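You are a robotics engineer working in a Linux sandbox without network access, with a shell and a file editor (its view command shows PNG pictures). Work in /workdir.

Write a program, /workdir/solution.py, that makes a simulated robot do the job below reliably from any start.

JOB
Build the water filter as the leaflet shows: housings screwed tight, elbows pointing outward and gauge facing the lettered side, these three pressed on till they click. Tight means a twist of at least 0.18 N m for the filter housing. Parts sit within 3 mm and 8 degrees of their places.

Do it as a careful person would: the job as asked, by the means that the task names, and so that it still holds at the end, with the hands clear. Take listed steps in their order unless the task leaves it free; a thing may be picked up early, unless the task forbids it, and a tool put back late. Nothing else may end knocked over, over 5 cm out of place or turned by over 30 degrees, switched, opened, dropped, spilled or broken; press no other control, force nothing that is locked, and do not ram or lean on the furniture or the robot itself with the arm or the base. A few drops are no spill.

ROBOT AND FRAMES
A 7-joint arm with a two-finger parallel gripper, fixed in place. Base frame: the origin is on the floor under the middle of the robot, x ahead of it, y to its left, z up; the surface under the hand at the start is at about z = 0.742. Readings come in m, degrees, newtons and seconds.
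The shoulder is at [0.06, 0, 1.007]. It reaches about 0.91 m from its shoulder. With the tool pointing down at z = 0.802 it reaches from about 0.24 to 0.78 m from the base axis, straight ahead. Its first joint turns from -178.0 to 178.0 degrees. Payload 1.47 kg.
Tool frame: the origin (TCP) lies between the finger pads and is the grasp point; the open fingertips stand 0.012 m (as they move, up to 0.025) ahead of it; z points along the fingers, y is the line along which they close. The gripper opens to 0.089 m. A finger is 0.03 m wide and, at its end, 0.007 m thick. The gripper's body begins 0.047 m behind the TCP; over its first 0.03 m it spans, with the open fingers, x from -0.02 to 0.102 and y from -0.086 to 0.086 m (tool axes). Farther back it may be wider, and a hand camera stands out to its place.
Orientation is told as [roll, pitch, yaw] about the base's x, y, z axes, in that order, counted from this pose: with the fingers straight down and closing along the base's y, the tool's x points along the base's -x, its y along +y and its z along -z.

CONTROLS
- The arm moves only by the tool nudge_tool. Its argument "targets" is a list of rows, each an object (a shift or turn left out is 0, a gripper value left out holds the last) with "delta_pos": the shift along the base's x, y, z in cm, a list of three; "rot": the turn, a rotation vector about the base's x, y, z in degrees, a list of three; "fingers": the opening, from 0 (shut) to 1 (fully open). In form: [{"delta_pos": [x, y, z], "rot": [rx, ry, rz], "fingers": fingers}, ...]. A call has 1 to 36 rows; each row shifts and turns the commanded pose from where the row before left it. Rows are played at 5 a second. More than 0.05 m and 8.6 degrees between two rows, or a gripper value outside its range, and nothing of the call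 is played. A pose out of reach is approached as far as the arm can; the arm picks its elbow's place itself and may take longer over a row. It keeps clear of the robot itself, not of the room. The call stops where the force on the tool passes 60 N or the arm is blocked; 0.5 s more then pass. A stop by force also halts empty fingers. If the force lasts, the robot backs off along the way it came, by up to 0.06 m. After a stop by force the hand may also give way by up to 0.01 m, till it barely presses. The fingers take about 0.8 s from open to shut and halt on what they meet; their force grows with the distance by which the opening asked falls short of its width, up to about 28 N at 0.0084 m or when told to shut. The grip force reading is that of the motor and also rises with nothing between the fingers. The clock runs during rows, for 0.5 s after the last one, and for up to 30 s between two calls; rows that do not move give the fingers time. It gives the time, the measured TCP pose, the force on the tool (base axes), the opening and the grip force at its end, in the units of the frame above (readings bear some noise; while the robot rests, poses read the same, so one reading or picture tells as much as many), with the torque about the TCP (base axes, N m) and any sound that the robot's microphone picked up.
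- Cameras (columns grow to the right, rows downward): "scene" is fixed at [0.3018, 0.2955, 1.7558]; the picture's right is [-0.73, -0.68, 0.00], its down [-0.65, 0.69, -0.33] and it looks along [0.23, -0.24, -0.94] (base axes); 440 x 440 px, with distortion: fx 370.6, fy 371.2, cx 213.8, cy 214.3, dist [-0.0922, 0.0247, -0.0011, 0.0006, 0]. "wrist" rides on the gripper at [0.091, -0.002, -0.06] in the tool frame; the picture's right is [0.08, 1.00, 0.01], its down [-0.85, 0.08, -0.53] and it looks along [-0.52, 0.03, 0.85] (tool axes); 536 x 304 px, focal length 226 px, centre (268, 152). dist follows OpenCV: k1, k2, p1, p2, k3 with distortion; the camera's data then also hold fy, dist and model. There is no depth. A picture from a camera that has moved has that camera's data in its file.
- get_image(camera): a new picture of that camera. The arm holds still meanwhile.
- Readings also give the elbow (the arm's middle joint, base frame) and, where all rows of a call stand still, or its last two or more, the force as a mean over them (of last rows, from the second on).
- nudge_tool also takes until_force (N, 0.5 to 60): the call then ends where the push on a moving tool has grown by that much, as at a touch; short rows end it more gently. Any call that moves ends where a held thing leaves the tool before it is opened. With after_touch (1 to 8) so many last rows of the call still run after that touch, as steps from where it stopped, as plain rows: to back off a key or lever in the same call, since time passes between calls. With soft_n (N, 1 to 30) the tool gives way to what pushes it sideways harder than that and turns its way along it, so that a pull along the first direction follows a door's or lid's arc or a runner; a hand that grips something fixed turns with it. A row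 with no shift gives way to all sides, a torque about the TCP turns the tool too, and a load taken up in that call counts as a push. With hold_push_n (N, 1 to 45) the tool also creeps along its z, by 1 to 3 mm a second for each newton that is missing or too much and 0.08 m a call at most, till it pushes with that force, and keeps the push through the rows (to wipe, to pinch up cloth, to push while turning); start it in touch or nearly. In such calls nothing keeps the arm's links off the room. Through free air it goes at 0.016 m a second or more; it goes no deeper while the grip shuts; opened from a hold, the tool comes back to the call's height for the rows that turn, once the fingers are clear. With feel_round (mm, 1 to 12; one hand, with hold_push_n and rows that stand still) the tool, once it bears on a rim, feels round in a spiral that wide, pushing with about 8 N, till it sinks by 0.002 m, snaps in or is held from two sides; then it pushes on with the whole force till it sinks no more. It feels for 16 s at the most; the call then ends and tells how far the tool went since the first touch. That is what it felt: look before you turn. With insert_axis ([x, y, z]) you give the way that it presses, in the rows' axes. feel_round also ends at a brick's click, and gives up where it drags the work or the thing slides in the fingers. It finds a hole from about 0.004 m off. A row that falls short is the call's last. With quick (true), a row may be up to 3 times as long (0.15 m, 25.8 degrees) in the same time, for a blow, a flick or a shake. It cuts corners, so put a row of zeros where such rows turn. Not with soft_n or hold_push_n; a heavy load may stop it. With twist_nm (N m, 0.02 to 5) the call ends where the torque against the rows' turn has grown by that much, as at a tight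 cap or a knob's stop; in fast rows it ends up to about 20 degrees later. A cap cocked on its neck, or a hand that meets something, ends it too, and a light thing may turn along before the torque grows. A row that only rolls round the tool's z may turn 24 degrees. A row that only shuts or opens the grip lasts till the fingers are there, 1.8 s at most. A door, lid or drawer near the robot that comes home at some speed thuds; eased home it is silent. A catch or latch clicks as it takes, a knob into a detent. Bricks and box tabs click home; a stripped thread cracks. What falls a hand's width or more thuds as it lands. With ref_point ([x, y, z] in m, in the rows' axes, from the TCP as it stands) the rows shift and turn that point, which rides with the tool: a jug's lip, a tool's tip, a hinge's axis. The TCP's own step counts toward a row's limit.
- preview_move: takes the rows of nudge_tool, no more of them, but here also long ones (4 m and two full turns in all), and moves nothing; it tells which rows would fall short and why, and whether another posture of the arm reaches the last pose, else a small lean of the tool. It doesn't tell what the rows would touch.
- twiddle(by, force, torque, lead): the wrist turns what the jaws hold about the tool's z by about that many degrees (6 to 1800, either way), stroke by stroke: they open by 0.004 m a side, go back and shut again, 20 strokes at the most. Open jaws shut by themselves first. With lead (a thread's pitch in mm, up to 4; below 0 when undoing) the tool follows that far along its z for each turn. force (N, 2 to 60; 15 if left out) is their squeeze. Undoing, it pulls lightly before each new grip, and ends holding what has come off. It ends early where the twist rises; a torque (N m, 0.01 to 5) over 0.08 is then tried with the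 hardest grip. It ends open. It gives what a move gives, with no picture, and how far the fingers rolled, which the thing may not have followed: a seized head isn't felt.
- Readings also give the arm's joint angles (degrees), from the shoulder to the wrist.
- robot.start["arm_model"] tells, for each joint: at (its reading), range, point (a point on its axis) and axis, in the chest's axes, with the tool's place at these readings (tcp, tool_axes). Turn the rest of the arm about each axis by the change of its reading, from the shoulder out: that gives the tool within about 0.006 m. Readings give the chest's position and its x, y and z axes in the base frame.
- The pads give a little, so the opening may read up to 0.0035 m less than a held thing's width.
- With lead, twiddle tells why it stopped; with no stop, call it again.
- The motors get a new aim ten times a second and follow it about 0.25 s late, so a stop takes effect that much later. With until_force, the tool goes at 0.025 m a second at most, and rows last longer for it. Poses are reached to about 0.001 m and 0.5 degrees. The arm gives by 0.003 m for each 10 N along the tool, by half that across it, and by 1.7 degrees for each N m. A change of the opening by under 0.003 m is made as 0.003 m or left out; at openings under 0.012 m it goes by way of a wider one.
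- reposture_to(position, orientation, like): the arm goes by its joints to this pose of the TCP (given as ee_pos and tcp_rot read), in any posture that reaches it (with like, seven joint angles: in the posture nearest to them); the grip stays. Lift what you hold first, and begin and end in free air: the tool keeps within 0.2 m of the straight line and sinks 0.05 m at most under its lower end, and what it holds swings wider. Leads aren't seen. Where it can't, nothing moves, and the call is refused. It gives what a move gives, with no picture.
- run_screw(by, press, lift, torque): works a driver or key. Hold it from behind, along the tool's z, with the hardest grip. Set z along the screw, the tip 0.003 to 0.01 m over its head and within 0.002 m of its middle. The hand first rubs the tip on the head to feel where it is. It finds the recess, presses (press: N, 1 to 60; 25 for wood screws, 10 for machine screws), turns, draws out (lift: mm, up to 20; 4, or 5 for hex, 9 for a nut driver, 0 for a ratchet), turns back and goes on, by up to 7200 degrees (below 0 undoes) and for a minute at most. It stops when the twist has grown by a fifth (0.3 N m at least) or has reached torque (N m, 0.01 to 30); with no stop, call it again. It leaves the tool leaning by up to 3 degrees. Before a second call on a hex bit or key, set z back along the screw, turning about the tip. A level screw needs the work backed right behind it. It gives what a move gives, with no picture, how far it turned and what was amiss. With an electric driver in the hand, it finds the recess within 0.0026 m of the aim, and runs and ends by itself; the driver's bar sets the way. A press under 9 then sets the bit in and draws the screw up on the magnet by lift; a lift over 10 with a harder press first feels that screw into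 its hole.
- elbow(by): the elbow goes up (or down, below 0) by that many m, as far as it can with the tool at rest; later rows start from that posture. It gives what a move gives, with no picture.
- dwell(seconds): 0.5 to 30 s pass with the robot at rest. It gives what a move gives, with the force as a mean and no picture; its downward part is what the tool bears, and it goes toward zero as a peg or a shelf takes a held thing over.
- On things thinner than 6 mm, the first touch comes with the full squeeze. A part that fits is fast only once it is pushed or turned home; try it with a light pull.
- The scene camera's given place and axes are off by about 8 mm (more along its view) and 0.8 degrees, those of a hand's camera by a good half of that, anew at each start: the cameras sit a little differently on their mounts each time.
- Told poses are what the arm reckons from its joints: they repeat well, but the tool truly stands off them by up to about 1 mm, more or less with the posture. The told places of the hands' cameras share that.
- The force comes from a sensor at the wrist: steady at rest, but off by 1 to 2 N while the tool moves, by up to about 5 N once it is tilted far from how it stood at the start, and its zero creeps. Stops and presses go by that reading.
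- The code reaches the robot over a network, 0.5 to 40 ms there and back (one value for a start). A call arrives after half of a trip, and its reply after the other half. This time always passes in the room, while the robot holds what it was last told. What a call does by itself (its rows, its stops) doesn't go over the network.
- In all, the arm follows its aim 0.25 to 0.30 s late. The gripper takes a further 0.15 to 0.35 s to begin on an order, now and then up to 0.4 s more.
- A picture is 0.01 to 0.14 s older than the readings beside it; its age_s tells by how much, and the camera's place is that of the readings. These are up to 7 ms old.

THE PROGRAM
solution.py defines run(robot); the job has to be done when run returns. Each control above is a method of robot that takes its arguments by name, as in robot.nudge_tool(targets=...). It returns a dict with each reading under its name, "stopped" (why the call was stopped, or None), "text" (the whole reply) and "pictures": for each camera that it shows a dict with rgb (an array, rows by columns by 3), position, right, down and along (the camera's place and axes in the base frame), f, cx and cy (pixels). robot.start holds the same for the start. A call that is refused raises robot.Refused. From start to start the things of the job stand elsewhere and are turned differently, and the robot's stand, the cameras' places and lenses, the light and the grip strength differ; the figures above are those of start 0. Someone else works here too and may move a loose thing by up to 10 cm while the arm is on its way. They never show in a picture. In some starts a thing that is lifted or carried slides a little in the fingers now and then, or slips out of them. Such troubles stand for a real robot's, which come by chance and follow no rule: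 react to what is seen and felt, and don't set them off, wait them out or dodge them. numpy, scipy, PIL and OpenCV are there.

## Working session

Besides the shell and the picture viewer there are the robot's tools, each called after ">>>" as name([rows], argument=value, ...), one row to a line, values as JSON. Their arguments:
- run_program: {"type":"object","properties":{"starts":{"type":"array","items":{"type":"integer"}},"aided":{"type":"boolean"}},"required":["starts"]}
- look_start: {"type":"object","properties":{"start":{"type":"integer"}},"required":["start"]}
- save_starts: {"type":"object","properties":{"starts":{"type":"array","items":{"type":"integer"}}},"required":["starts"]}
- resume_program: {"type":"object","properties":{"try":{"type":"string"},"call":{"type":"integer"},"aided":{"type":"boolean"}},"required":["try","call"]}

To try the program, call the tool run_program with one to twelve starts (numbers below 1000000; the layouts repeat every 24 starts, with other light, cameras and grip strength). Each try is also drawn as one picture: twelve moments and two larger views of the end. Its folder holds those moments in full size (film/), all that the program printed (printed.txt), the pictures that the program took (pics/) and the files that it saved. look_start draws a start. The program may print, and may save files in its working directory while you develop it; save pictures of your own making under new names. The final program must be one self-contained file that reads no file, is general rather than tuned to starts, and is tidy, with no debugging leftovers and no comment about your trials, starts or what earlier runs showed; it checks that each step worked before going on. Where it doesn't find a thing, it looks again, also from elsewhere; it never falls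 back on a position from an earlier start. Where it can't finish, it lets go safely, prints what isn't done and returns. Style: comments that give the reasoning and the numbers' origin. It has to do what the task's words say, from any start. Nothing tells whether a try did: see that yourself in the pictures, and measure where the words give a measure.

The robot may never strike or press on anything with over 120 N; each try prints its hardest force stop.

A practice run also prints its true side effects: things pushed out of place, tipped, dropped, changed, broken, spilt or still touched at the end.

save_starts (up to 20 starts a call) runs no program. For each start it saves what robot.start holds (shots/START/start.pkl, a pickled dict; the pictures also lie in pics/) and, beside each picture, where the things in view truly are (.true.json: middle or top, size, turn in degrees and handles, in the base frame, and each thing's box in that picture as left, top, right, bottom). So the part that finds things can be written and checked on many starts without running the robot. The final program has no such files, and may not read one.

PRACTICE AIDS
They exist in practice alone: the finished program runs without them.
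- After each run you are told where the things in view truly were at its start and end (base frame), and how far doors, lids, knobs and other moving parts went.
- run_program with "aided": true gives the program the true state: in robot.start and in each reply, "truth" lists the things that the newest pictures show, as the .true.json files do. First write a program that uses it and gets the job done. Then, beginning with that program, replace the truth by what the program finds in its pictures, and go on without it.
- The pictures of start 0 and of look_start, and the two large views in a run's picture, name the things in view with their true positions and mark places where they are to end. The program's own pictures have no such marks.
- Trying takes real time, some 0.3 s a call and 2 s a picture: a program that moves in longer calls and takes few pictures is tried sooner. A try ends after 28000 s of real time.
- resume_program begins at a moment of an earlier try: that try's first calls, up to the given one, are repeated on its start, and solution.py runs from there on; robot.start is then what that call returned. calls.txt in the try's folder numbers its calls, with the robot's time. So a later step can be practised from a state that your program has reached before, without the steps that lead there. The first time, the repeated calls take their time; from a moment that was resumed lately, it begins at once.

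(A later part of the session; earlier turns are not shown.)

```bash
cd /workdir && wc -l src/*.py && ls runs | tail -20
```

```text
  112 src/a_geometry.py
  240 src/b_shapes.py
  404 src/c_vision.py
  202 src/d_arm.py
  320 src/e_bench.py
  541 src/f_job.py
 1819 total
015_start6
015_start7
015_start8
015_start9
016_start9
017_start0
017_start2
017_start5
018_start2
018_start5
019_start0
019_start1
019_start10
019_start11
019_start4
019_start5
019_start6
019_start9
020_start3
020_start7
```

```bash
cd /workdir && cat src/f_job.py
```

```text
# ----------------------------------------------------------------- looking

HOME = pose((0.45, 0.0, 1.06), hand_axes(0))
TABLE_GUESS = 0.742     # as given, to 1 cm; it only begins the search for the head
LOOK_DOWN = hand_axes(0, 28)    # the camera looks 31 degrees toward the fingers
SPREADS = (0.05, 0.09, 0.02)    # half the distance between an overview's two rows, in turn
# A true match bears out 0.55 to 1 of its outline, a chance one less than half.
FAIR, CLEAR = 0.48, 0.75


class Scout:
    """Moves the hand about and keeps the bench up to date by its camera."""

    def __init__(self, robot):
        self.arm = Arm(robot)
        self.mount = np.eye(4)      # the camera's true seat against its told one
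        self.bench = None
        self.held, self.grip, self.origin = None, None, None

    def look(self):
        picture = self.arm.robot.get_image(camera='wrist')['pictures']['wrist']
        return View(picture, self.arm.tool, self.arm.opening, self.mount)

    def go_home(self):
        """Rise over everything and come to the middle before turning the hand."""
        arm = self.arm
        arm.rise(max(0.0, 1.0 - arm.tool[2, 3]))
        axes = turn('z', -bearing(arm.tool[:3, 3] - SHOULDER)) @ arm.tool[:3, :3]
        arm.follow(arm.sweep(pose(HOME[:3, 3], axes)))
        arm.follow(arm.sweep(HOME))
        arm.unwind()

    def travel(self, goal):
        """Go to a pose, passing 25 mm over whatever stands in the way."""
        arm, bench = self.arm, self.bench
        points = hand_points(round(arm.opening, 3))
        if self.held:
            load = scaled(np.linalg.inv(self.grip.tool), bench.size)
            points = np.vstack([points, apply(load, self.held.kind.shape.hull)])
        relief, way = bench.relief(without=self.held), arm.sweep(goal)
        for step in way[1:-1]:
            step[1, 3] += bench.overhang(apply(step, points))
        swept = (np.vstack([apply(step, points), wrist_points(step, 0.11)]) for step in way)
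        need = np.array([step[2, 3] + max(0.0, 0.025 + relief.shortfall(body, 0.02))
                         for step, body in zip(way, swept)])
        # Climb at once to the greatest height needed; sink a step after the need.
        need = np.maximum.accumulate(need[::-1])[::-1]
        for step, height in zip(way, ndimage.maximum_filter1d(need, 3)):
            step[2, 3] = height
        arm.follow([way[0], *way])
        arm.raise_elbow()
        arm.follow([goal], step=0.02)

    def hover(self, part, tool):
        """The pose straight over `tool` at which the fingers just clear a part."""
        tips = apply(tool, np.vstack(fingertips(self.arm.opening)))[:, 2].min()
        return shifted(tool, max(0.0, self.bench.hull(part)[:, 2].max() + 0.014 - tips) * UP)

    def views_from(self, places):
        """Pictures straight down, from 10 cm over the tallest parts."""
        views = []
        self.arm.fingers(0)         # shut fingers hide the least
        for x, y in places:
            self.arm.follow(self.arm.sweep(pose((x, y, 1.04), LOOK_DOWN)))
            views.append(self.look())
        return views

    def overview(self, spread):
        """Two rows of pictures from tray to tray; they stand 0.3 m to either side."""
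        bench = self.bench
        x, y, _ = np.mean(bench.trays, (0, 1)) if bench.trays else bench.head[:3, 3]
        across = y + np.linspace(-0.29, 0.29, 4)
        return self.views_from([(x - 0.04 - spread, y) for y in across]
                               + [(x - 0.04 + spread, y) for y in across[::-1]])

    def measure_head(self, x):
        """Find the head, feel its height and calibrate the camera on it."""
        arm = self.arm
        found = [(view, *find_head(view, HEAD, TABLE_GUESS + HEAD_HEIGHT * MM))
                 for view in self.views_from([(x, -0.14), (x, 0.2), (x, 0.03)])]
        _, score, head, size = max(found, key=lambda f: f[1])
        if score < 0.6:
            raise Trouble('the filter head is not to be seen')
        sightings = [(view, frame, own_size) for view, own_score, frame, own_size in found
                     if own_score > 0.85 * score and gap(frame, head) < 0.01]
        middle, behind = apply(scaled(head, size), [0, 25, 0]), bearing(head[:3, 1])
        arm.follow(arm.sweep(pose((*middle[:2], 1.0), hand_axes(behind))))
        for side, tilt, height in ((140, 0, 0.09), (75, 18, 0.16), (-75, 18, 0.16),
                                   (-140, 0, 0.09), (0, 25, 0.12), (0, 0, 0.09)):
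            arm.follow(arm.sweep(pose(middle + height * UP, hand_axes(behind + side, tilt))))
            view = self.look()
            frame, score = refit(HEAD, head, size, [view], (7, 7, 3, 0.7, 0.7, 2))
            if score > 0.6:
                sightings.append((view, frame, size))
        if score <= 0.6:
            raise Trouble('the filter head is no longer where it was')
        # The face between the first two dots is bare.
        bare = apply(scaled(frame, size), [-PITCH / 2, -5, 0]) + tip_reach(0) * UP
        arm.follow([pose(bare + height * UP, hand_axes(behind)) for height in (0.06, 0.025)])
        if not arm.lower(shifted(arm.tool, -0.05 * UP), step=1.4 * MM):
            raise Trouble('the filter head is not to be felt')
        top = arm.tool[2, 3] - tip_reach(0)
        arm.follow([pose((*bare[:2], 1.0), hand_axes(behind))])
        mount, head, size = calibrate(sightings, top)
        if min(agreement(HEAD, head, size, [view])[0] for view, _, _ in sightings) < 0.6:
            raise Trouble('the pictures of the filter head do not agree')
        self.mount, self.bench = mount, Bench(head, size)

    def find(self, kind, count, views, last=None):
        """The poses of `count` parts of a kind that are not known yet. They are
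        most likely on a tray, or near the pose where one was seen `last`."""
        bench, spots = self.bench, self.bench.spots()

        def doubt(frame):
            if last is not None:
                return 0.4 * gap(frame, last)
            return 0.1 * (len(bench.trays) == 2 and not bench.on_tray(frame))

        found = []
        # With more ways to match by chance, a lying part has to match better.
        for rests, handicap in (([UPRIGHT], 0), (kind.rests, 0.1)):
            if sum(score > CLEAR for score, _ in found) < count:
                found = apart(found + [(score - handicap - doubt(frame), frame) for score, frame
                                       in search(kind, bench.size, views, spots, rests)])
        if sum(score > FAIR for score, _ in found) < count:
            raise Trouble(f'the {kind.name} is not to be seen')
        return [frame for _, frame in found[:count]]

    def find_parts(self, views):
        """Find the trays and all fifteen parts; gives the cartridges' kinds in
        the order of the head's dots."""
        bench, size = self.bench, self.bench.size
        # The easiest to see come first, as their places are then out of question.
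        for kind, count in ((CAP, 3), (HOUSING, 3), (WASHER, 3), (INLET, 1), (GAUGE, 1),
                            (ANY_CARTRIDGE, 3), (OUTLET, 1)):
            frames = self.find(kind, count, views)
            bench.parts += [Part(kind, frame) for frame in frames]
            if kind in (CAP, HOUSING):      # each stand on one of the trays
                inside = np.array([*np.mean(frames, 0)[:2, 3], bench.table + TRAY_RIM])
                bench.trays.append(find_tray(views, inside))
        probe, axis = CARTRIDGES['black'].shape, np.outer(np.arange(0, 70, 2), UP)
        cartridges = [part for part in bench.parts if part.kind is ANY_CARTRIDGE]
        shades = [shade(views, probe.covered_by(bench.neighbours(part.pose, 0.3, part)),
                        scaled(part.pose, size), axis, 'black') for part in cartridges]
        for part, name in zip(cartridges, colour_names(shades)):
            part.kind = CARTRIDGES[name]
        dots = [shade(views, HEAD, scaled(bench.head, size), dot[None], 'dark') for dot in DOTS]
        return [CARTRIDGES[name] for name in colour_names(dots)]

    def survey(self):
        """Find the whole kit, looking from other places if need be."""
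        for x, spread in zip((0.5, 0.44, 0.56), SPREADS):
            try:
                self.go_home()
                self.measure_head(x)
                return self.find_parts(self.overview(spread))
            except Trouble as trouble:
                print(f'Looking again: {trouble}.')
        raise Trouble('the kit was not found complete')

    def take_stock(self, views):
        """Find the head and the loose parts again after something went amiss."""
        bench, size, shape = self.bench, self.bench.size, self.bench.seen_head()
        near = nearest(views, bench.head[:3, 3])
        guesses = [bench.head] + [find_head(view, shape, bench.head[2, 3])[1] for view in near]
        head, score = max((refit(shape, bench.levelled(guess), size, near, (4, 4, 0, 0, 0, 3))
                           for guess in guesses if guess is not None), key=lambda f: f[1])
        if score < 0.6:
            raise Trouble('the filter head is not to be seen')
        bench.move_head(head)
        for part in bench.parts:
            if part.seat is None and not part.lost:
                near, slack = nearest(views, part.pose[:3, 3]), (4, 4, 0, 0, 0, part.kind.yaw_slack)
                frame, score = fit(bench.seen(part), part.pose, size, near, slack)
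                part.pose, part.lost = (part.pose, True) if score < FAIR else (frame, False)
        for part in bench.parts:
            if part.lost:
                with contextlib.suppress(Trouble):      # it may not be needed yet
                    part.pose = self.find(part.kind, 1, views, part.pose)[0]
                    part.lost, bench.bumps = False, []

    def track_head(self, view):
        """The head is loose, so it is found anew in each picture that is acted on."""
        bench = self.bench
        frame, score = refit(bench.seen_head(), bench.head, bench.size, [view],
                             (3, 3, 0.3, 0.1, 0.1, 3))
        if score < 0.6:
            raise Trouble('the filter head is no longer where it was')
        if gap(frame, bench.head) < 2 * MM:     # within one picture's error
            frame = 0.65 * frame + 0.35 * bench.head
        bench.move_head(frame)

    def track_loose(self, part, view):
        """Check a part where it was last seen, and refine its pose."""
        size, rock = self.bench.size, 0 if part.stands else 2
        frame, score = refit(self.bench.seen(part), part.pose, size, [view],
                             (4, 4, 0.3, rock, rock, part.kind.yaw_slack))
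        if score < FAIR:
            part.lost = True
            raise Trouble(f'the {part.kind.name} is no longer where it was')
        part.pose = right_way_round(part.kind, frame, size, [view])

    def track_load(self, view, slack):
        """The held part's pose and agreement, with the slack counted at the pads."""
        bench, part = self.bench, self.held
        part.pose = view.tool @ np.linalg.inv(self.grip.tool)
        pads = view.tool @ pose((tip_reach(self.grip.width) - 0.008) * UP)
        return refit(bench.seen(part), part.pose, bench.size, [view], slack, pads)

    def check_load(self, view, limit):
        """One picture shows that the load has slid, but not which way along the
        line of sight. So a part that has is put down and taken afresh; a small
        difference is the pictures' error, and is split between them."""
        frame, score = self.track_load(view, (4, 0.5, 0, 0, 3, 0))
        part = self.held
        if score < 0.4 or gap(frame, part.pose) > limit:
            raise Trouble(f'the {part.kind.name} has slid in the fingers')
        part.pose = shifted(part.pose, (frame - part.pose)[:3, 3] * [0.5, 0.5, 0])
        self.grip = self.grip._replace(tool=np.linalg.inv(part.pose) @ view.tool)


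# ---------------------------------------------------------------- handling

class Handler(Scout):
    """Picks parts up, and turns them until they can be mounted."""

    def approach(self, part, grip):
        """Look at a part from just above; tells whether the grip still suits it."""
        planned = part.pose
        self.arm.fingers(grip.width + PLAY)
        self.travel(self.hover(part, planned @ grip.tool))
        self.track_loose(part, self.look())
        return close(planned, part.pose, 4 * MM, 12)

    def take(self, part, grip):
        """Close the fingers on a part that the hand is over."""
        arm, goal = self.arm, part.pose @ grip.tool
        arm.go(self.hover(part, goal))
        if arm.lower(goal, step=3 * MM):
            if arm.tool[2, 3] > goal[2, 3] + 2.5 * MM:
                self.bench.bumps += [apply(arm.tool, tip) for tip in fingertips(arm.opening)]
                raise Trouble(f'the fingers met something at the {part.kind.name}')
            arm.rise(1.5 * MM)
        # Some 8 N hold the rubber washer and leave its hole round.
        arm.fingers(grip.width - 4.5 * MM if part.kind is WASHER else 0)
        if not arm.holds or abs(arm.opening - grip.width) > 4.5 * MM:
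            arm.fingers(grip.width + PLAY)
            part.lost = True
            raise Trouble(f'the fingers missed the {part.kind.name}')
        self.held, self.origin, self.bench.bumps = part, part.pose, []
        # The fingers have centred the part between them; the picture shows the rest.
        higher = (arm.tool - goal)[2, 3] * part.pose[2, :3]
        self.grip = grip._replace(tool=shifted(grip.tool, higher))
        frame, _ = self.track_load(self.look(), (0.6, 0.3, 0, 0, 0, 0))
        self.grip = grip._replace(tool=np.linalg.inv(frame) @ arm.tool)

    def let_go(self, part, frame):
        """Leave a part at the given pose and rise clear of it."""
        part.pose, self.held = frame, None
        self.arm.fingers(self.arm.opening + 0.01)
        self.arm.go(self.hover(part, self.arm.aim))

    def park(self):
        """Put the held part down on a free place of a tray, or else back where it was."""
        self.held.seat = None
        place = plan_parking(self.bench, self.held, self.grip)
        if place is None or self.arm.knocks > 1:
            place = self.origin
        self.travel(shifted(place @ self.grip.tool, 0.025 * UP))
        self.arm.lower(shifted(place @ self.grip.tool, -0.012 * UP), step=1.4 * MM)
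        self.let_go(self.held, place)

    def withdraw(self):
        """Empty the hand without dropping or lifting anything, and take it away."""
        arm = self.arm
        arm.play(STILL + STILL)     # fingers that have lost their load need time to shut
        if self.held and arm.holds:
            self.park()
        elif self.held:
            part, self.held = self.held, None
            part.pose, part.lost = arm.tool @ np.linalg.inv(self.grip.tool), part.seat is None
        elif arm.holds:
            arm.fingers(arm.opening + PLAY)
        self.go_home()

    def drag_clear(self, part):
        """Draw a part that the fingers can't get round into the open."""
        arm = self.arm
        arm.fingers(0.045)
        tool, shift = plan_dragging(self.bench, part, arm.opening)
        self.travel(shifted(tool, 0.02 * UP))
        self.track_loose(part, self.look())
        arm.lower(shifted(tool, -0.008 * UP), step=MM)
        push = shifted(arm.aim, -4 / STIFFNESS * UP)
        arm.play(rows_along([arm.aim, push, shifted(push, shift)], 2 * MM), until_force=15)
        arm.rise(0.025)
        part.lost = True

    def fetch(self, part, over):
        """Get a part into the hand by a grip that can bring it to the pose `over`."""
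        bench = self.bench
        for _ in range(10):
            grip = plan_grip(bench, part, useful_grips, over if part.stands else None)
            final = grip and part.stands
            grip = grip or plan_grip(bench, part, other_grips)
            if not grip:
                self.drag_clear(part)
                raise Trouble(f'the {part.kind.name} had to be drawn clear first')
            if self.approach(part, grip):
                self.take(part, grip)
                if final:
                    return
                self.park()
        raise Trouble(f'the {part.kind.name} does not come to stand right')


# ---------------------------------------------------------------- building

# Where else to try when a part meets its peg's top, in mm along and across the
# line of sight. A picture tells least along that line, so it comes first.
OFFSETS = ((0, 0), (1.5, 0), (-1.5, 0), (0, 1.5), (0, -1.5), (3, 0), (-3, 0))
ATTEMPTS = 9
THREAD_PITCH = 3.0      # mm, by how far a housing sinks in one turn
TIGHT = 0.3             # N m: the 0.18 asked for, with room for the sensor's error


class Builder(Handler):
    """Puts the filter together."""

    def line_up(self, seat, height):
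        """Hold the load's foot `height` mm over its seat, by a picture of both."""
        arm, bench = self.arm, self.bench

        def goal():
            return shifted(bench.on_head(seat) @ self.grip.tool, height * bench.size * UP)

        for _ in range(4):
            if gap(goal(), arm.tool) > 0.015:
                self.travel(goal())
            elif arm.lower(goal(), step=4 * MM):
                raise Trouble(f'the {self.held.kind.name} met something over its seat')
            view = self.look()
            self.check_load(view, 2.6 * MM)
            self.track_head(view)
            if close(goal(), arm.tool, 3 * MM, 3):
                return
        raise Trouble(f'the {self.held.kind.name} does not come to rest over its seat')

    def put_on(self, seat, offsets):
        """Slide the held part over its peg and leave it there."""
        arm, bench, part = self.arm, self.bench, self.held
        kind, size = part.kind, bench.size
        turned = facing(kind, seat, self.grip)
        if kind.hollow:
            self.line_up(turned, kind.entry)
        for offset in itertools.islice(offsets, len(OFFSETS)):
            self.line_up(turned, kind.peg + 14)
            home = bench.on_head(turned) @ self.grip.tool
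            home = shifted(home, turn('z', heading_of(home)) @ [*offset, 0] * MM)
            arm.go(shifted(home, (kind.peg + 5) * size * UP))
            # A close fit rubs with up to 8 N as it centres itself.
            arm.lower(shifted(home, (kind.short - 3) * size * UP), limit=10, step=MM)
            if arm.tool[2, 3] - home[2, 3] < size * (kind.peg + kind.short) / 2:
                if kind is WASHER:
                    self.check_load(self.look(), 4 * MM)
                part.seat = seat
                self.let_go(part, shifted(bench.on_head(seat), kind.short * size * UP))
                return
            arm.rise(0.008)
        raise Trouble(f'the {kind.name} does not go onto its seat')

    def height_over_seat(self, part, view):
        """How many mm a part on its peg is short of its seat, or None if it
        isn't on it. Since the peg centres it, one picture gives that to 0.5 mm."""
        bench, kind = self.bench, part.kind
        part.pose = seat = bench.on_head(part.seat)
        if kind is WASHER:
            return 0.0 if rings_spigot(view, scaled(seat, bench.size)) else None
        frame, score = refit(bench.seen(part), seat, bench.size, [view],
                             (0.4, 0.4, 4, 0, 0, kind.yaw_slack))
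        frame = right_way_round(kind, frame, bench.size, [view])
        # Of the 8 degrees allowed, 2 are left for the picture's error.
        if score < 0.42 or not close(seat, frame, 3 * MM, 6):
            return None
        part.pose = frame
        return (frame - seat)[2, 3] / bench.size

    def inspect(self, part):
        """Look at a part on its peg, if need be from several places; gives its
        height over the seat, with the hand left above it."""
        bench, kind = self.bench, part.kind
        grip = useful_grips(kind, bench.size, UPRIGHT)[0]
        if self.arm.opening < grip.width:
            self.arm.fingers(grip.width + PLAY)
        for yaw, higher in ((0, 0), (0, 0.03), (12, 0.06)):
            tool = bench.on_head(yawed(facing(kind, part.seat, grip), yaw)) @ grip.tool
            self.travel(shifted(self.hover(part, tool), higher * UP))
            view = self.look()
            self.track_head(view)
            height = self.height_over_seat(part, view)
            if height is not None:
                return height
        if not part.fast:
            part.seat, part.lost = None, True
        raise Trouble(f'the {kind.name} does not sit right')

    def press_on(self, part, newtons):
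        """Push on a part's top with the shut fingers; in a grip it would slide."""
        arm, bench = self.arm, self.bench
        arm.fingers(0)
        axes = hand_axes(heading_of(arm.tool))
        top = apply(scaled(bench.on_head(part.seat), bench.size), part.kind.height * UP)
        # 3 mm toward the camera keep the wrist off the housings.
        home = pose(top + tip_reach(0) * UP + 3 * MM * axes[:, 0], axes)
        arm.go(shifted(self.hover(part, home), -6 * MM * UP))
        if not arm.lower(shifted(home, -5 * MM * UP), step=MM):
            raise Trouble(f'the {part.kind.name} is not to be felt')
        with Press(arm) as press:
            press.build_up(newtons)
        arm.rise(0.014)

    def settle(self, part):
        """See that a washer, a cartridge or a cap is all the way down."""
        if self.inspect(part) > 2:
            self.press_on(part, 20)
            if self.inspect(part) > 2.5:
                part.seat = None
                raise Trouble(f'the {part.kind.name} sticks on its way down')

    def click_home(self, part, clicks):
        """Press on a push fit, unless it has clicked since the count was `clicks`."""
        self.inspect(part)
        if self.arm.clicks == clicks:
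            self.press_on(part, 50)     # the hardest fits take about 42 N
        if self.arm.clicks == clicks:
            height = self.inspect(part)
            if height > 2 * part.kind.short:    # surely loose, so it can be taken off again
                part.seat = None
            if height > part.kind.short / 3:
                raise Trouble(f'the {part.kind.name} does not click')

    def screw_down(self, part):
        """Turn a housing that stands on its thread until it is tight. The thread
        has 2.3 turns, which is four strokes of the wrist."""
        arm, size = self.arm, self.bench.size
        knob = standing_grips(HOUSING, size, [0], [0])[0]
        self.inspect(part)
        for _ in range(7):
            foot = part.pose[:3, 3] + 2 * MM * UP
            start = pose(foot, turn('z', bearing(foot - SHOULDER) + 140)) @ knob.tool
            arm.follow(arm.sweep(self.hover(part, start)))
            if arm.lower(start, step=4 * MM):
                raise Trouble('the fingers met something at a filter housing')
            arm.play(STILL)
            zero, part.fast = arm.twist, True
            arm.fingers(0)
            # It runs free with 0.02 N m; the hand sinks with the thread.
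            lead = -THREAD_PITCH * size * 10 / 360 * UP
            tight = arm.play([row(lead, -10 * UP)] * 26, twist_nm=0.07) and self.tighten(zero)
            self.let_go(part, part.pose)
            height = self.inspect(part)
            if tight and height < 2.5:
                return
        raise Trouble('a filter housing does not come down tight')

    def tighten(self, zero):
        """The last degrees. By itself the head would turn along at 0.25 N m;
        pushed onto the table with 22 N it stands twice that. The steps are small
        because the thread ends at a hard stop, where a degree adds 0.6 N m."""
        with Press(self.arm) as press:
            press.build_up(22)
            for _ in range(60):
                self.arm.play([row(rotation=-0.7 * UP)] + STILL)
                if self.arm.twist - zero > TIGHT:
                    return True
        return False

    def mount_part(self, kind, seat):
        """One step of the leaflet. After anything that goes amiss, the hand is
        emptied, the table is looked over, and the step goes on from what is seen."""
        arm, bench = self.arm, self.bench
        part = min((p for p in bench.parts if p.kind is kind and p.seat is None),
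                   key=lambda p: p.lost + gap(p.pose, bench.head))
        offsets, clicks = itertools.cycle(OFFSETS), arm.clicks
        for attempt in range(ATTEMPTS):
            try:
                if attempt or part.lost:
                    self.withdraw()
                    self.take_stock(self.overview(SPREADS[attempt % 3]))
                if part.lost:
                    raise Trouble(f'the {kind.name} is not to be seen')
                if part.seat is None:
                    self.fetch(part, bench.on_head(shifted(seat, kind.entry * UP)))
                    self.put_on(seat, offsets)
                if kind is HOUSING:
                    self.screw_down(part)
                elif kind.side is None:
                    self.settle(part)
                else:
                    part.fast = arm.clicks > clicks
                    self.click_home(part, clicks)
                return
            except Trouble as trouble:
                if arm.knocks > 2:      # something unseen is in the arm's way
                    raise
                print(f'Trying again: {trouble}.')
                if self.held and gap(arm.tool, bench.on_head(seat)) < 0.02:
                    part.seat = seat        # if it has fallen here, then onto its peg
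        raise Trouble(f'the {kind.name} could not be mounted')


def leaflet(cartridges):
    """The leaflet's steps in its order, as (kind, seat on the head)."""
    # The sockets farthest from a part's tray come first, so that nothing is
    # carried over what has just been mounted.
    sockets = list(zip(SOCKETS, cartridges))
    return ([(WASHER, pose(at)) for at, _ in sockets[::-1]]
            + [(kind, pose(at + 9 * UP)) for at, kind in sockets[::-1]]
            + [(CAP, pose(at + 94 * UP)) for at, _ in sockets[::-1]]
            + [(HOUSING, pose(at)) for at, _ in sockets]
            + [(INLET, pose(INLET_PIN, turn('z', 180))),
               (OUTLET, pose(OUTLET_PIN)),
               (GAUGE, pose(GAUGE_PIN, turn('z', -90)))])


def run(robot):
    builder = Builder(robot)
    steps = leaflet(CARTRIDGES.values())
    try:
        steps = leaflet(builder.survey())
        while steps:
            builder.mount_part(*steps[0])
            del steps[0]
        print('The filter is built.')
    except Trouble as trouble:
        print(f'Not done: {trouble}. Still to mount: {", ".join(k.name for k, _ in steps)}.')
    for _ in range(3):
        with contextlib.suppress(Trouble):
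            builder.withdraw()
            return
    print('Not done: the hand could not be taken clear.')
```

```bash
cd /workdir && cat src/a_geometry.py src/b_shapes.py
```

```text
"""Builds the three-stage water filter in the order of its leaflet: seat washers,
cartridges by the colours of the head's dots, end caps, housings screwed tight,
then both elbows and the gauge pressed on till they click.

Everything is found by the hand camera, which is first calibrated on the head.
Each part is a small model of cylinders whose outline is fitted to the pictures:
on its tray, in the fingers and on its seat. A relief of the table decides on
grips and on the height of each way. When a check fails, the hand is emptied,
the table is looked over, and the step goes on from what is seen.
"""
import contextlib
import functools
import itertools
from collections import namedtuple
from dataclasses import dataclass

import cv2
import numpy as np
from scipy import ndimage
from scipy.optimize import least_squares
from scipy.spatial.transform import Rotation

MM = 0.001
UP = np.array([0.0, 0.0, 1.0])


class Trouble(Exception):
    """A step did not work out; the message says which."""


# ---------------------------------------------------------------- geometry

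def pose(position=(0, 0, 0), axes=None):
    out = np.eye(4)
    out[:3, 3] = position
    if axes is not None:
        out[:3, :3] = axes
    return out


def turn(axis, degrees):
    return Rotation.from_euler(axis, degrees, degrees=True).as_matrix()


def spin(vector):
    return Rotation.from_rotvec(vector, degrees=True).as_matrix()


def turn_between(a, b):
    """The rotation vector (degrees, base axes) that takes pose a to pose b."""
    return Rotation.from_matrix(b[:3, :3] @ a[:3, :3].T).as_rotvec(degrees=True)


def apply(frame, points):
    return np.asarray(points, float) @ frame[:3, :3].T + frame[:3, 3]


def shifted(frame, shift):
    return pose(shift) @ frame


def yawed(frame, degrees):
    return frame @ pose(axes=turn('z', degrees))


def scaled(frame, size):
    """A frame that also takes a shape's millimetres to metres."""
    return frame @ np.diag([size, size, size, 1.0])


def circle(radius, height, count):
    a = np.linspace(0, 2 * np.pi, count, endpoint=False)
    return np.c_[radius * np.cos(a), radius * np.sin(a), np.full(count, height)]


def unit(v):
    return v / np.maximum(np.linalg.norm(v, axis=-1, keepdims=True), 1e-12)


def wrap(degrees):
    return (degrees + 180.0) % 360.0 - 180.0


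def bearing(v):
    return np.degrees(np.arctan2(v[1], v[0]))


def lean(frame):
    """Degrees between a frame's z and the vertical."""
    return np.degrees(np.arccos(np.clip(frame[2, 2], -1, 1)))


def gap(a, b):
    """Level distance between two poses."""
    return np.linalg.norm(a[:2, 3] - b[:2, 3])


def close(a, b, distance, degrees):
    return gap(a, b) < distance and np.linalg.norm(turn_between(a, b)) < degrees


def hand_axes(heading, tilt=0.0):
    """Tool axes with the fingers down and the camera on the side `heading`.
    A positive tilt raises the camera's side."""
    return turn('z', heading) @ turn('y', -tilt) @ np.diag([1.0, -1.0, -1.0])


def heading_of(tool):
    """The camera's side, taken from the closing line, which stays level."""
    return wrap(bearing(tool[:3, 1]) + 90.0)


# ------------------------------------------------------------------ shapes
# Every part is a few cylinders. The sizes are millimetres, measured on a kit
# whose sockets are 85 mm apart. A kit is larger or smaller as a whole, so the
# socket spacing that the camera finds scales all of them. A part's origin is
# the middle of its foot, z is up, and x is where a spout or a dial points.

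Solid = namedtuple('Solid', 'colour radius low high bore frame')

# Where two colours meet, the earlier one in this list describes the edge.
# 'hidden' only covers other things; 'pale' is white in shade, which may look
# brighter or darker than its ground; 'dark' is a mark on the head, and 'bevel'
# one of the head's rounded edges.
COLOURS = ['hidden', 'hole', 'dark', 'red', 'green', 'blue', 'orange', 'brass', 'cream',
           'black', 'white', 'pale', 'bevel', 'none']
HIDDEN, NONE = COLOURS.index('hidden'), COLOURS.index('none')


def solid(colour, radius, low, high, at=(0, 0, 0), level=False, bore=0.0):
    """A cylinder or tube, upright or (level) along x."""
    return Solid(COLOURS.index(colour), radius, low, high, bore,
                 pose(at, turn('y', 90 if level else 0)))


def inside_circle(start, way, radius):
    """The stretch of each ray that lies within `radius` of the z axis."""
    a = (way[:, :2] ** 2).sum(1) + 1e-12
    b = way[:, :2] @ start[:2]
    square = b * b - a * (start[:2] @ start[:2] - radius ** 2)
    root = np.where(square > 0, np.sqrt(abs(square)), -np.inf)
    return (-b - root) / a, (-b + root) / a


def contours(s, eye):
    """Points about 2.5 mm apart on a solid's rims and flanks, with tangents."""
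    axes = s.frame[:3, :3]
    flat = s.high - s.low < 0.5
    for r, z in itertools.product({s.radius, s.bore or s.radius},
                                  {s.high, s.high if flat else s.low}):
        rim = circle(r, z, max(32, int(2.5 * r)))
        yield apply(s.frame, rim), unit(np.cross(UP, rim)) @ axes.T
    e = (eye - s.frame[:3, 3]) @ axes
    half = np.arccos(min(1.0, s.radius / np.hypot(e[0], e[1])))
    z = np.arange(s.low + 1, s.high - 0.5, 2.5)
    for a in np.arctan2(e[1], e[0]) + np.array([-half, half]):
        foot = s.radius * np.array([np.cos(a), np.sin(a), 0])
        yield apply(s.frame, foot + np.outer(z, UP)), np.tile(axes[:, 2], (len(z), 1))


class Shape:
    """Solids and straight edges, and the outline that they show to an eye."""

    def __init__(self, solids, lines=()):
        self.solids, self.lines = list(solids), lines

    def colour_at(self, eye, points):
        """The first colour met on the ray from the eye through each point."""
        nearest = np.full(len(points), np.inf)
        colour = np.full(len(points), NONE)
        for s in self.solids:
            start = (eye - s.frame[:3, 3]) @ s.frame[:3, :3]
            way = (points - eye) @ s.frame[:3, :3] + 1e-9
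            ends = (np.array([[s.low], [s.high]]) - start[2]) / way[:, 2]
            enter, leave = inside_circle(start, way, s.radius)
            enter = np.maximum(enter, ends.min(0))
            leave = np.minimum(leave, ends.max(0))
            if s.bore:
                first, last = inside_circle(start, way, s.bore)
                enter = np.where((first < enter) & (enter < last), last, enter)
            if s.colour == HIDDEN:
                leave = np.minimum(leave, 1)        # it only counts in front
            hit = (enter < leave) & (enter < nearest)
            nearest[hit], colour[hit] = enter[hit], s.colour
        return colour

    def outline(self, eye):
        """Where the colour changes as seen from the eye: points, directions
        out of the describing colour, and that colour."""
        points, tangents = map(np.vstack, zip(*(
            contour for s in self.solids if s.colour != HIDDEN for contour in contours(s, eye))))
        out = unit(np.cross(tangents, points - eye))
        a, b = self.colour_at(eye, np.vstack([points - 0.1 * out,
                                              points + 0.1 * out])).reshape(2, -1)
        out[b < a] *= -1
        colour = np.minimum(a, b)
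        keep = (a != b) & (colour != HIDDEN)
        parts = [(points[keep], out[keep], colour[keep])]
        for start, end in self.lines:
            line = np.linspace(start, end, int(np.linalg.norm(end - start) / 6))[1:-1]
            line = line[self.colour_at(eye, line) == NONE]
            parts.append((line, unit(np.cross(end - start, line - eye)),
                          np.full(len(line), COLOURS.index('bevel'))))
        return [np.concatenate(column) for column in zip(*parts)]

    def hull(self):
        """Points all over the solids' flanks, in rings at most 4 mm apart."""
        return np.vstack([apply(s.frame, circle(s.radius, z, 24)) for s in self.solids
                          for z in np.linspace(s.low, s.high, int(s.high - s.low) // 4 + 2)])

    def covered_by(self, others):
        """This shape among other (shape, frame in this one's) that hide it."""
        covers = [s._replace(colour=HIDDEN, radius=s.radius + 1, bore=max(s.bore - 1, 0),
                             frame=frame @ s.frame)
                  for shape, frame in others for s in shape.solids]
        return Shape(self.solids + covers, self.lines)


# The head: origin at the middle dot on its top face; seen from the lettered
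# side, x runs to the right and y away, toward the sockets.
PITCH = 85.0
DOTS = np.array([[-PITCH, 0, 0], [0, 0, 0], [PITCH, 0, 0]])
SOCKETS = DOTS + [0, 41.5, 0]
INLET_PIN, GAUGE_PIN, OUTLET_PIN = PINS = np.array(
    [[-123.5, -15.7, 0], [42.5, -17.7, 0], [123.5, -15.7, 0]])
CORNERS = np.array([[-141.5, -35.2, 0], [141.5, -35.2, 0],
                    [141.5, 81.6, 0], [-141.5, 81.6, 0]])
HEAD_HEIGHT, COLLAR_TOP, SPIGOT_TOP, PIN_TOP = 31.5, 11.7, 26.0, 13.0
TRAY_FLOOR, TRAY_RIM = 4 * MM, 14 * MM      # over the table, for any kit

PEGS = ([solid('hidden', 6.5, 0, SPIGOT_TOP, at) for at in SOCKETS]
        + [solid('hidden', 5, 0, PIN_TOP, at) for at in PINS])
FITTINGS = Shape(PEGS + [solid('hidden', 23, 0, COLLAR_TOP, at, bore=20.1) for at in SOCKETS])
# A collar's mouth shows as a shaded disc in a bright rim.
HEAD = Shape([solid('dark', 8.3, 0, 0.01, at) for at in DOTS]
             + [solid('dark', 20.1, COLLAR_TOP, COLLAR_TOP + 0.01, at) for at in SOCKETS] + PEGS,
             list(zip(CORNERS, np.roll(CORNERS, -1, 0))))

UPRIGHT, ON_SIDE, UPSIDE_DOWN = np.eye(3), turn('x', 90), turn('x', 180)


@dataclass(eq=False)
class Kind:
    name: str
    shape: Shape
    keys: list              # (colour, point) pairs by which it is first noticed
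    rests: list             # the ways in which it can lie, other than upright
    tips: float             # the fingertips' height over its foot when it stands
    waist: float            # where along its axis it is taken when it lies
    peg: float              # how far over its seat it meets what it goes onto
    short: float = 0.0      # how far over its seat the fingers leave it
    hollow: float = 0.0     # the height of what comes to stand inside it
    side: float = None      # unless it is round: the camera's side when it is mounted
    twin: np.ndarray = None     # a turn after which it has nearly the same silhouette

    @property
    def height(self):
        return self.shape.hull[:, 2].max()

    @property
    def entry(self):
        """From how far over its seat it goes straight down."""
        return max(self.peg, self.hollow) + 14

    @property
    def yaw_slack(self):
        return 0 if self.side is None else 6


def cartridge(name, colour, lid='pale'):
    shape = Shape([solid('hole', 6.5, -0.1, 0), solid('pale', 18.4, 0, 7),
                   solid(colour, 18, 7, 77.2), solid('pale', 18.4, 77.2, 83.7),
                   solid(lid, 18.5, 83.7, 83.8), solid(lid, 7.4, 83.8, 92.5)])
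    keys = [('white', (0, 0, 84))] + [(colour, (0, 0, 40))] * (colour != 'pale')
    return Kind(name, shape, keys, [ON_SIDE], tips=55, waist=55, peg=17,
                twin=pose((0, 0, 84), UPSIDE_DOWN))


def elbow(name, body, lid, side):
    # Held from spout to back: gripped across the spout, the hand would
    # stand where the end housing is.
    shape = Shape([solid(body, 10.15, 0, 32.2), solid(lid, 9.55, 32.2, 32.8),
                   solid(body, 7.65, 5, 19.8, (0, 0, 23.5), level=True)])
    return Kind(name, shape, [(lid, (0, 0, 28))], [ON_SIDE, ON_SIDE.T],
                tips=12, waist=18, peg=PIN_TOP, short=1.6, side=side)


WASHER = Kind('seat washer', Shape([solid('red', 16.5, 0.3, 8.5), solid('hole', 6.3, 8.5, 8.6)]),
              [('red', (11, 0, 4.5))], [turn('x', 30), turn('x', 60), ON_SIDE],
              tips=1.5, waist=9, peg=SPIGOT_TOP, short=COLLAR_TOP - 1.5)
CAP = Kind('end cap', Shape([solid('hole', 7.6, -0.1, 0), solid('green', 13.75, 0, 12.4),
                             solid('green', 12.8, 12.4, 13.4)]),
           [('green', (0, 0, 7))], [turn('x', 30), ON_SIDE],
           tips=2.5, waist=10, peg=8, twin=pose((0, 0, 13.4), UPSIDE_DOWN))
HOUSING = Kind('filter housing',
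               Shape([solid('blue', 29, 0, 15), solid('hidden', 27, 15, 110.5),
                      solid('blue', 28, 110.5, 114.5), solid('blue', 23, 114.5, 117),
                      solid('blue', 18.4, 117, 132.7)]),
               [('blue', (0, 0, 120))], [ON_SIDE],
               tips=120, waist=75, peg=12, short=7, hollow=107)
GAUGE = Kind('pressure gauge',
             Shape([solid('brass', 11.4, 0, 17),
                    solid('black', 19.5, -8.9, 8.9, (0, 0, 38.5), level=True),
                    solid('white', 17.7, 8.9, 9, (0, 0, 38.5), level=True)]),
             [('black', (-4, 0, 52)), ('brass', (0, 0, 7))],
             [turn('y', 92), turn('y', -92), turn('x', 78), turn('x', -78)],
             tips=22, waist=36, peg=PIN_TOP, short=1.6, side=0, twin=pose(axes=turn('z', 180)))
ANY_CARTRIDGE = cartridge('cartridge', 'pale', 'white')
CARTRIDGES = {'cream': cartridge('sediment cartridge', 'cream'),
              'black': cartridge('carbon cartridge', 'black'),
              'orange': cartridge('softener cartridge', 'orange')}
INLET = elbow('inlet elbow', 'blue', 'blue', 90)
OUTLET = elbow('outlet elbow', 'pale', 'white', -90)


# The hand, in metres and tool axes.
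WIDEST, HALF_FINGER = 0.089, 0.015


def tip_reach(opening):
    """How far the fingertips stand ahead of the TCP. They swing on 55 mm
    links, from the given 12 mm when open to 25 mm when shut."""
    return np.sqrt(0.055 ** 2 - (opening / 2 - 0.009) ** 2) - 0.030


def finger_boxes(opening):
    """Two corners each of the fingers' ends, their shanks and their links."""
    x, y, z = HALF_FINGER, opening / 2, tip_reach(opening)
    one = np.array([[[-x, y, z - 0.014], [x, y + 0.007, z]],
                    [[-x, y, z - 0.045], [x, y + 0.014, z - 0.014]],
                    [[-0.02, y, -0.06], [0.02, y + 0.042, z - 0.042]]])
    return np.vstack([one, one * [1, -1, 1]])


def fingertips(opening):
    """The eight corners of each finger's end."""
    return [list(itertools.product(*box.T)) for box in finger_boxes(opening)[::3]]


@functools.lru_cache(64)
def hand_points(opening):
    """Points that fill the fingers, the body with its camera, and the wrist."""
    body = [[-0.02, -0.086, -0.077], [0.102, 0.086, -0.044]]
    wrist = [[-0.04, -0.05, -0.29], [0.06, 0.05, -0.077]]
    points = []
    for low, high in [*finger_boxes(opening), np.array(body), np.array(wrist)]:
        counts = np.clip(abs(high - low) // 0.007 + 1, 2, 9).astype(int)
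        points += itertools.product(*map(np.linspace, low, high, counts))
    return np.array(points)
```

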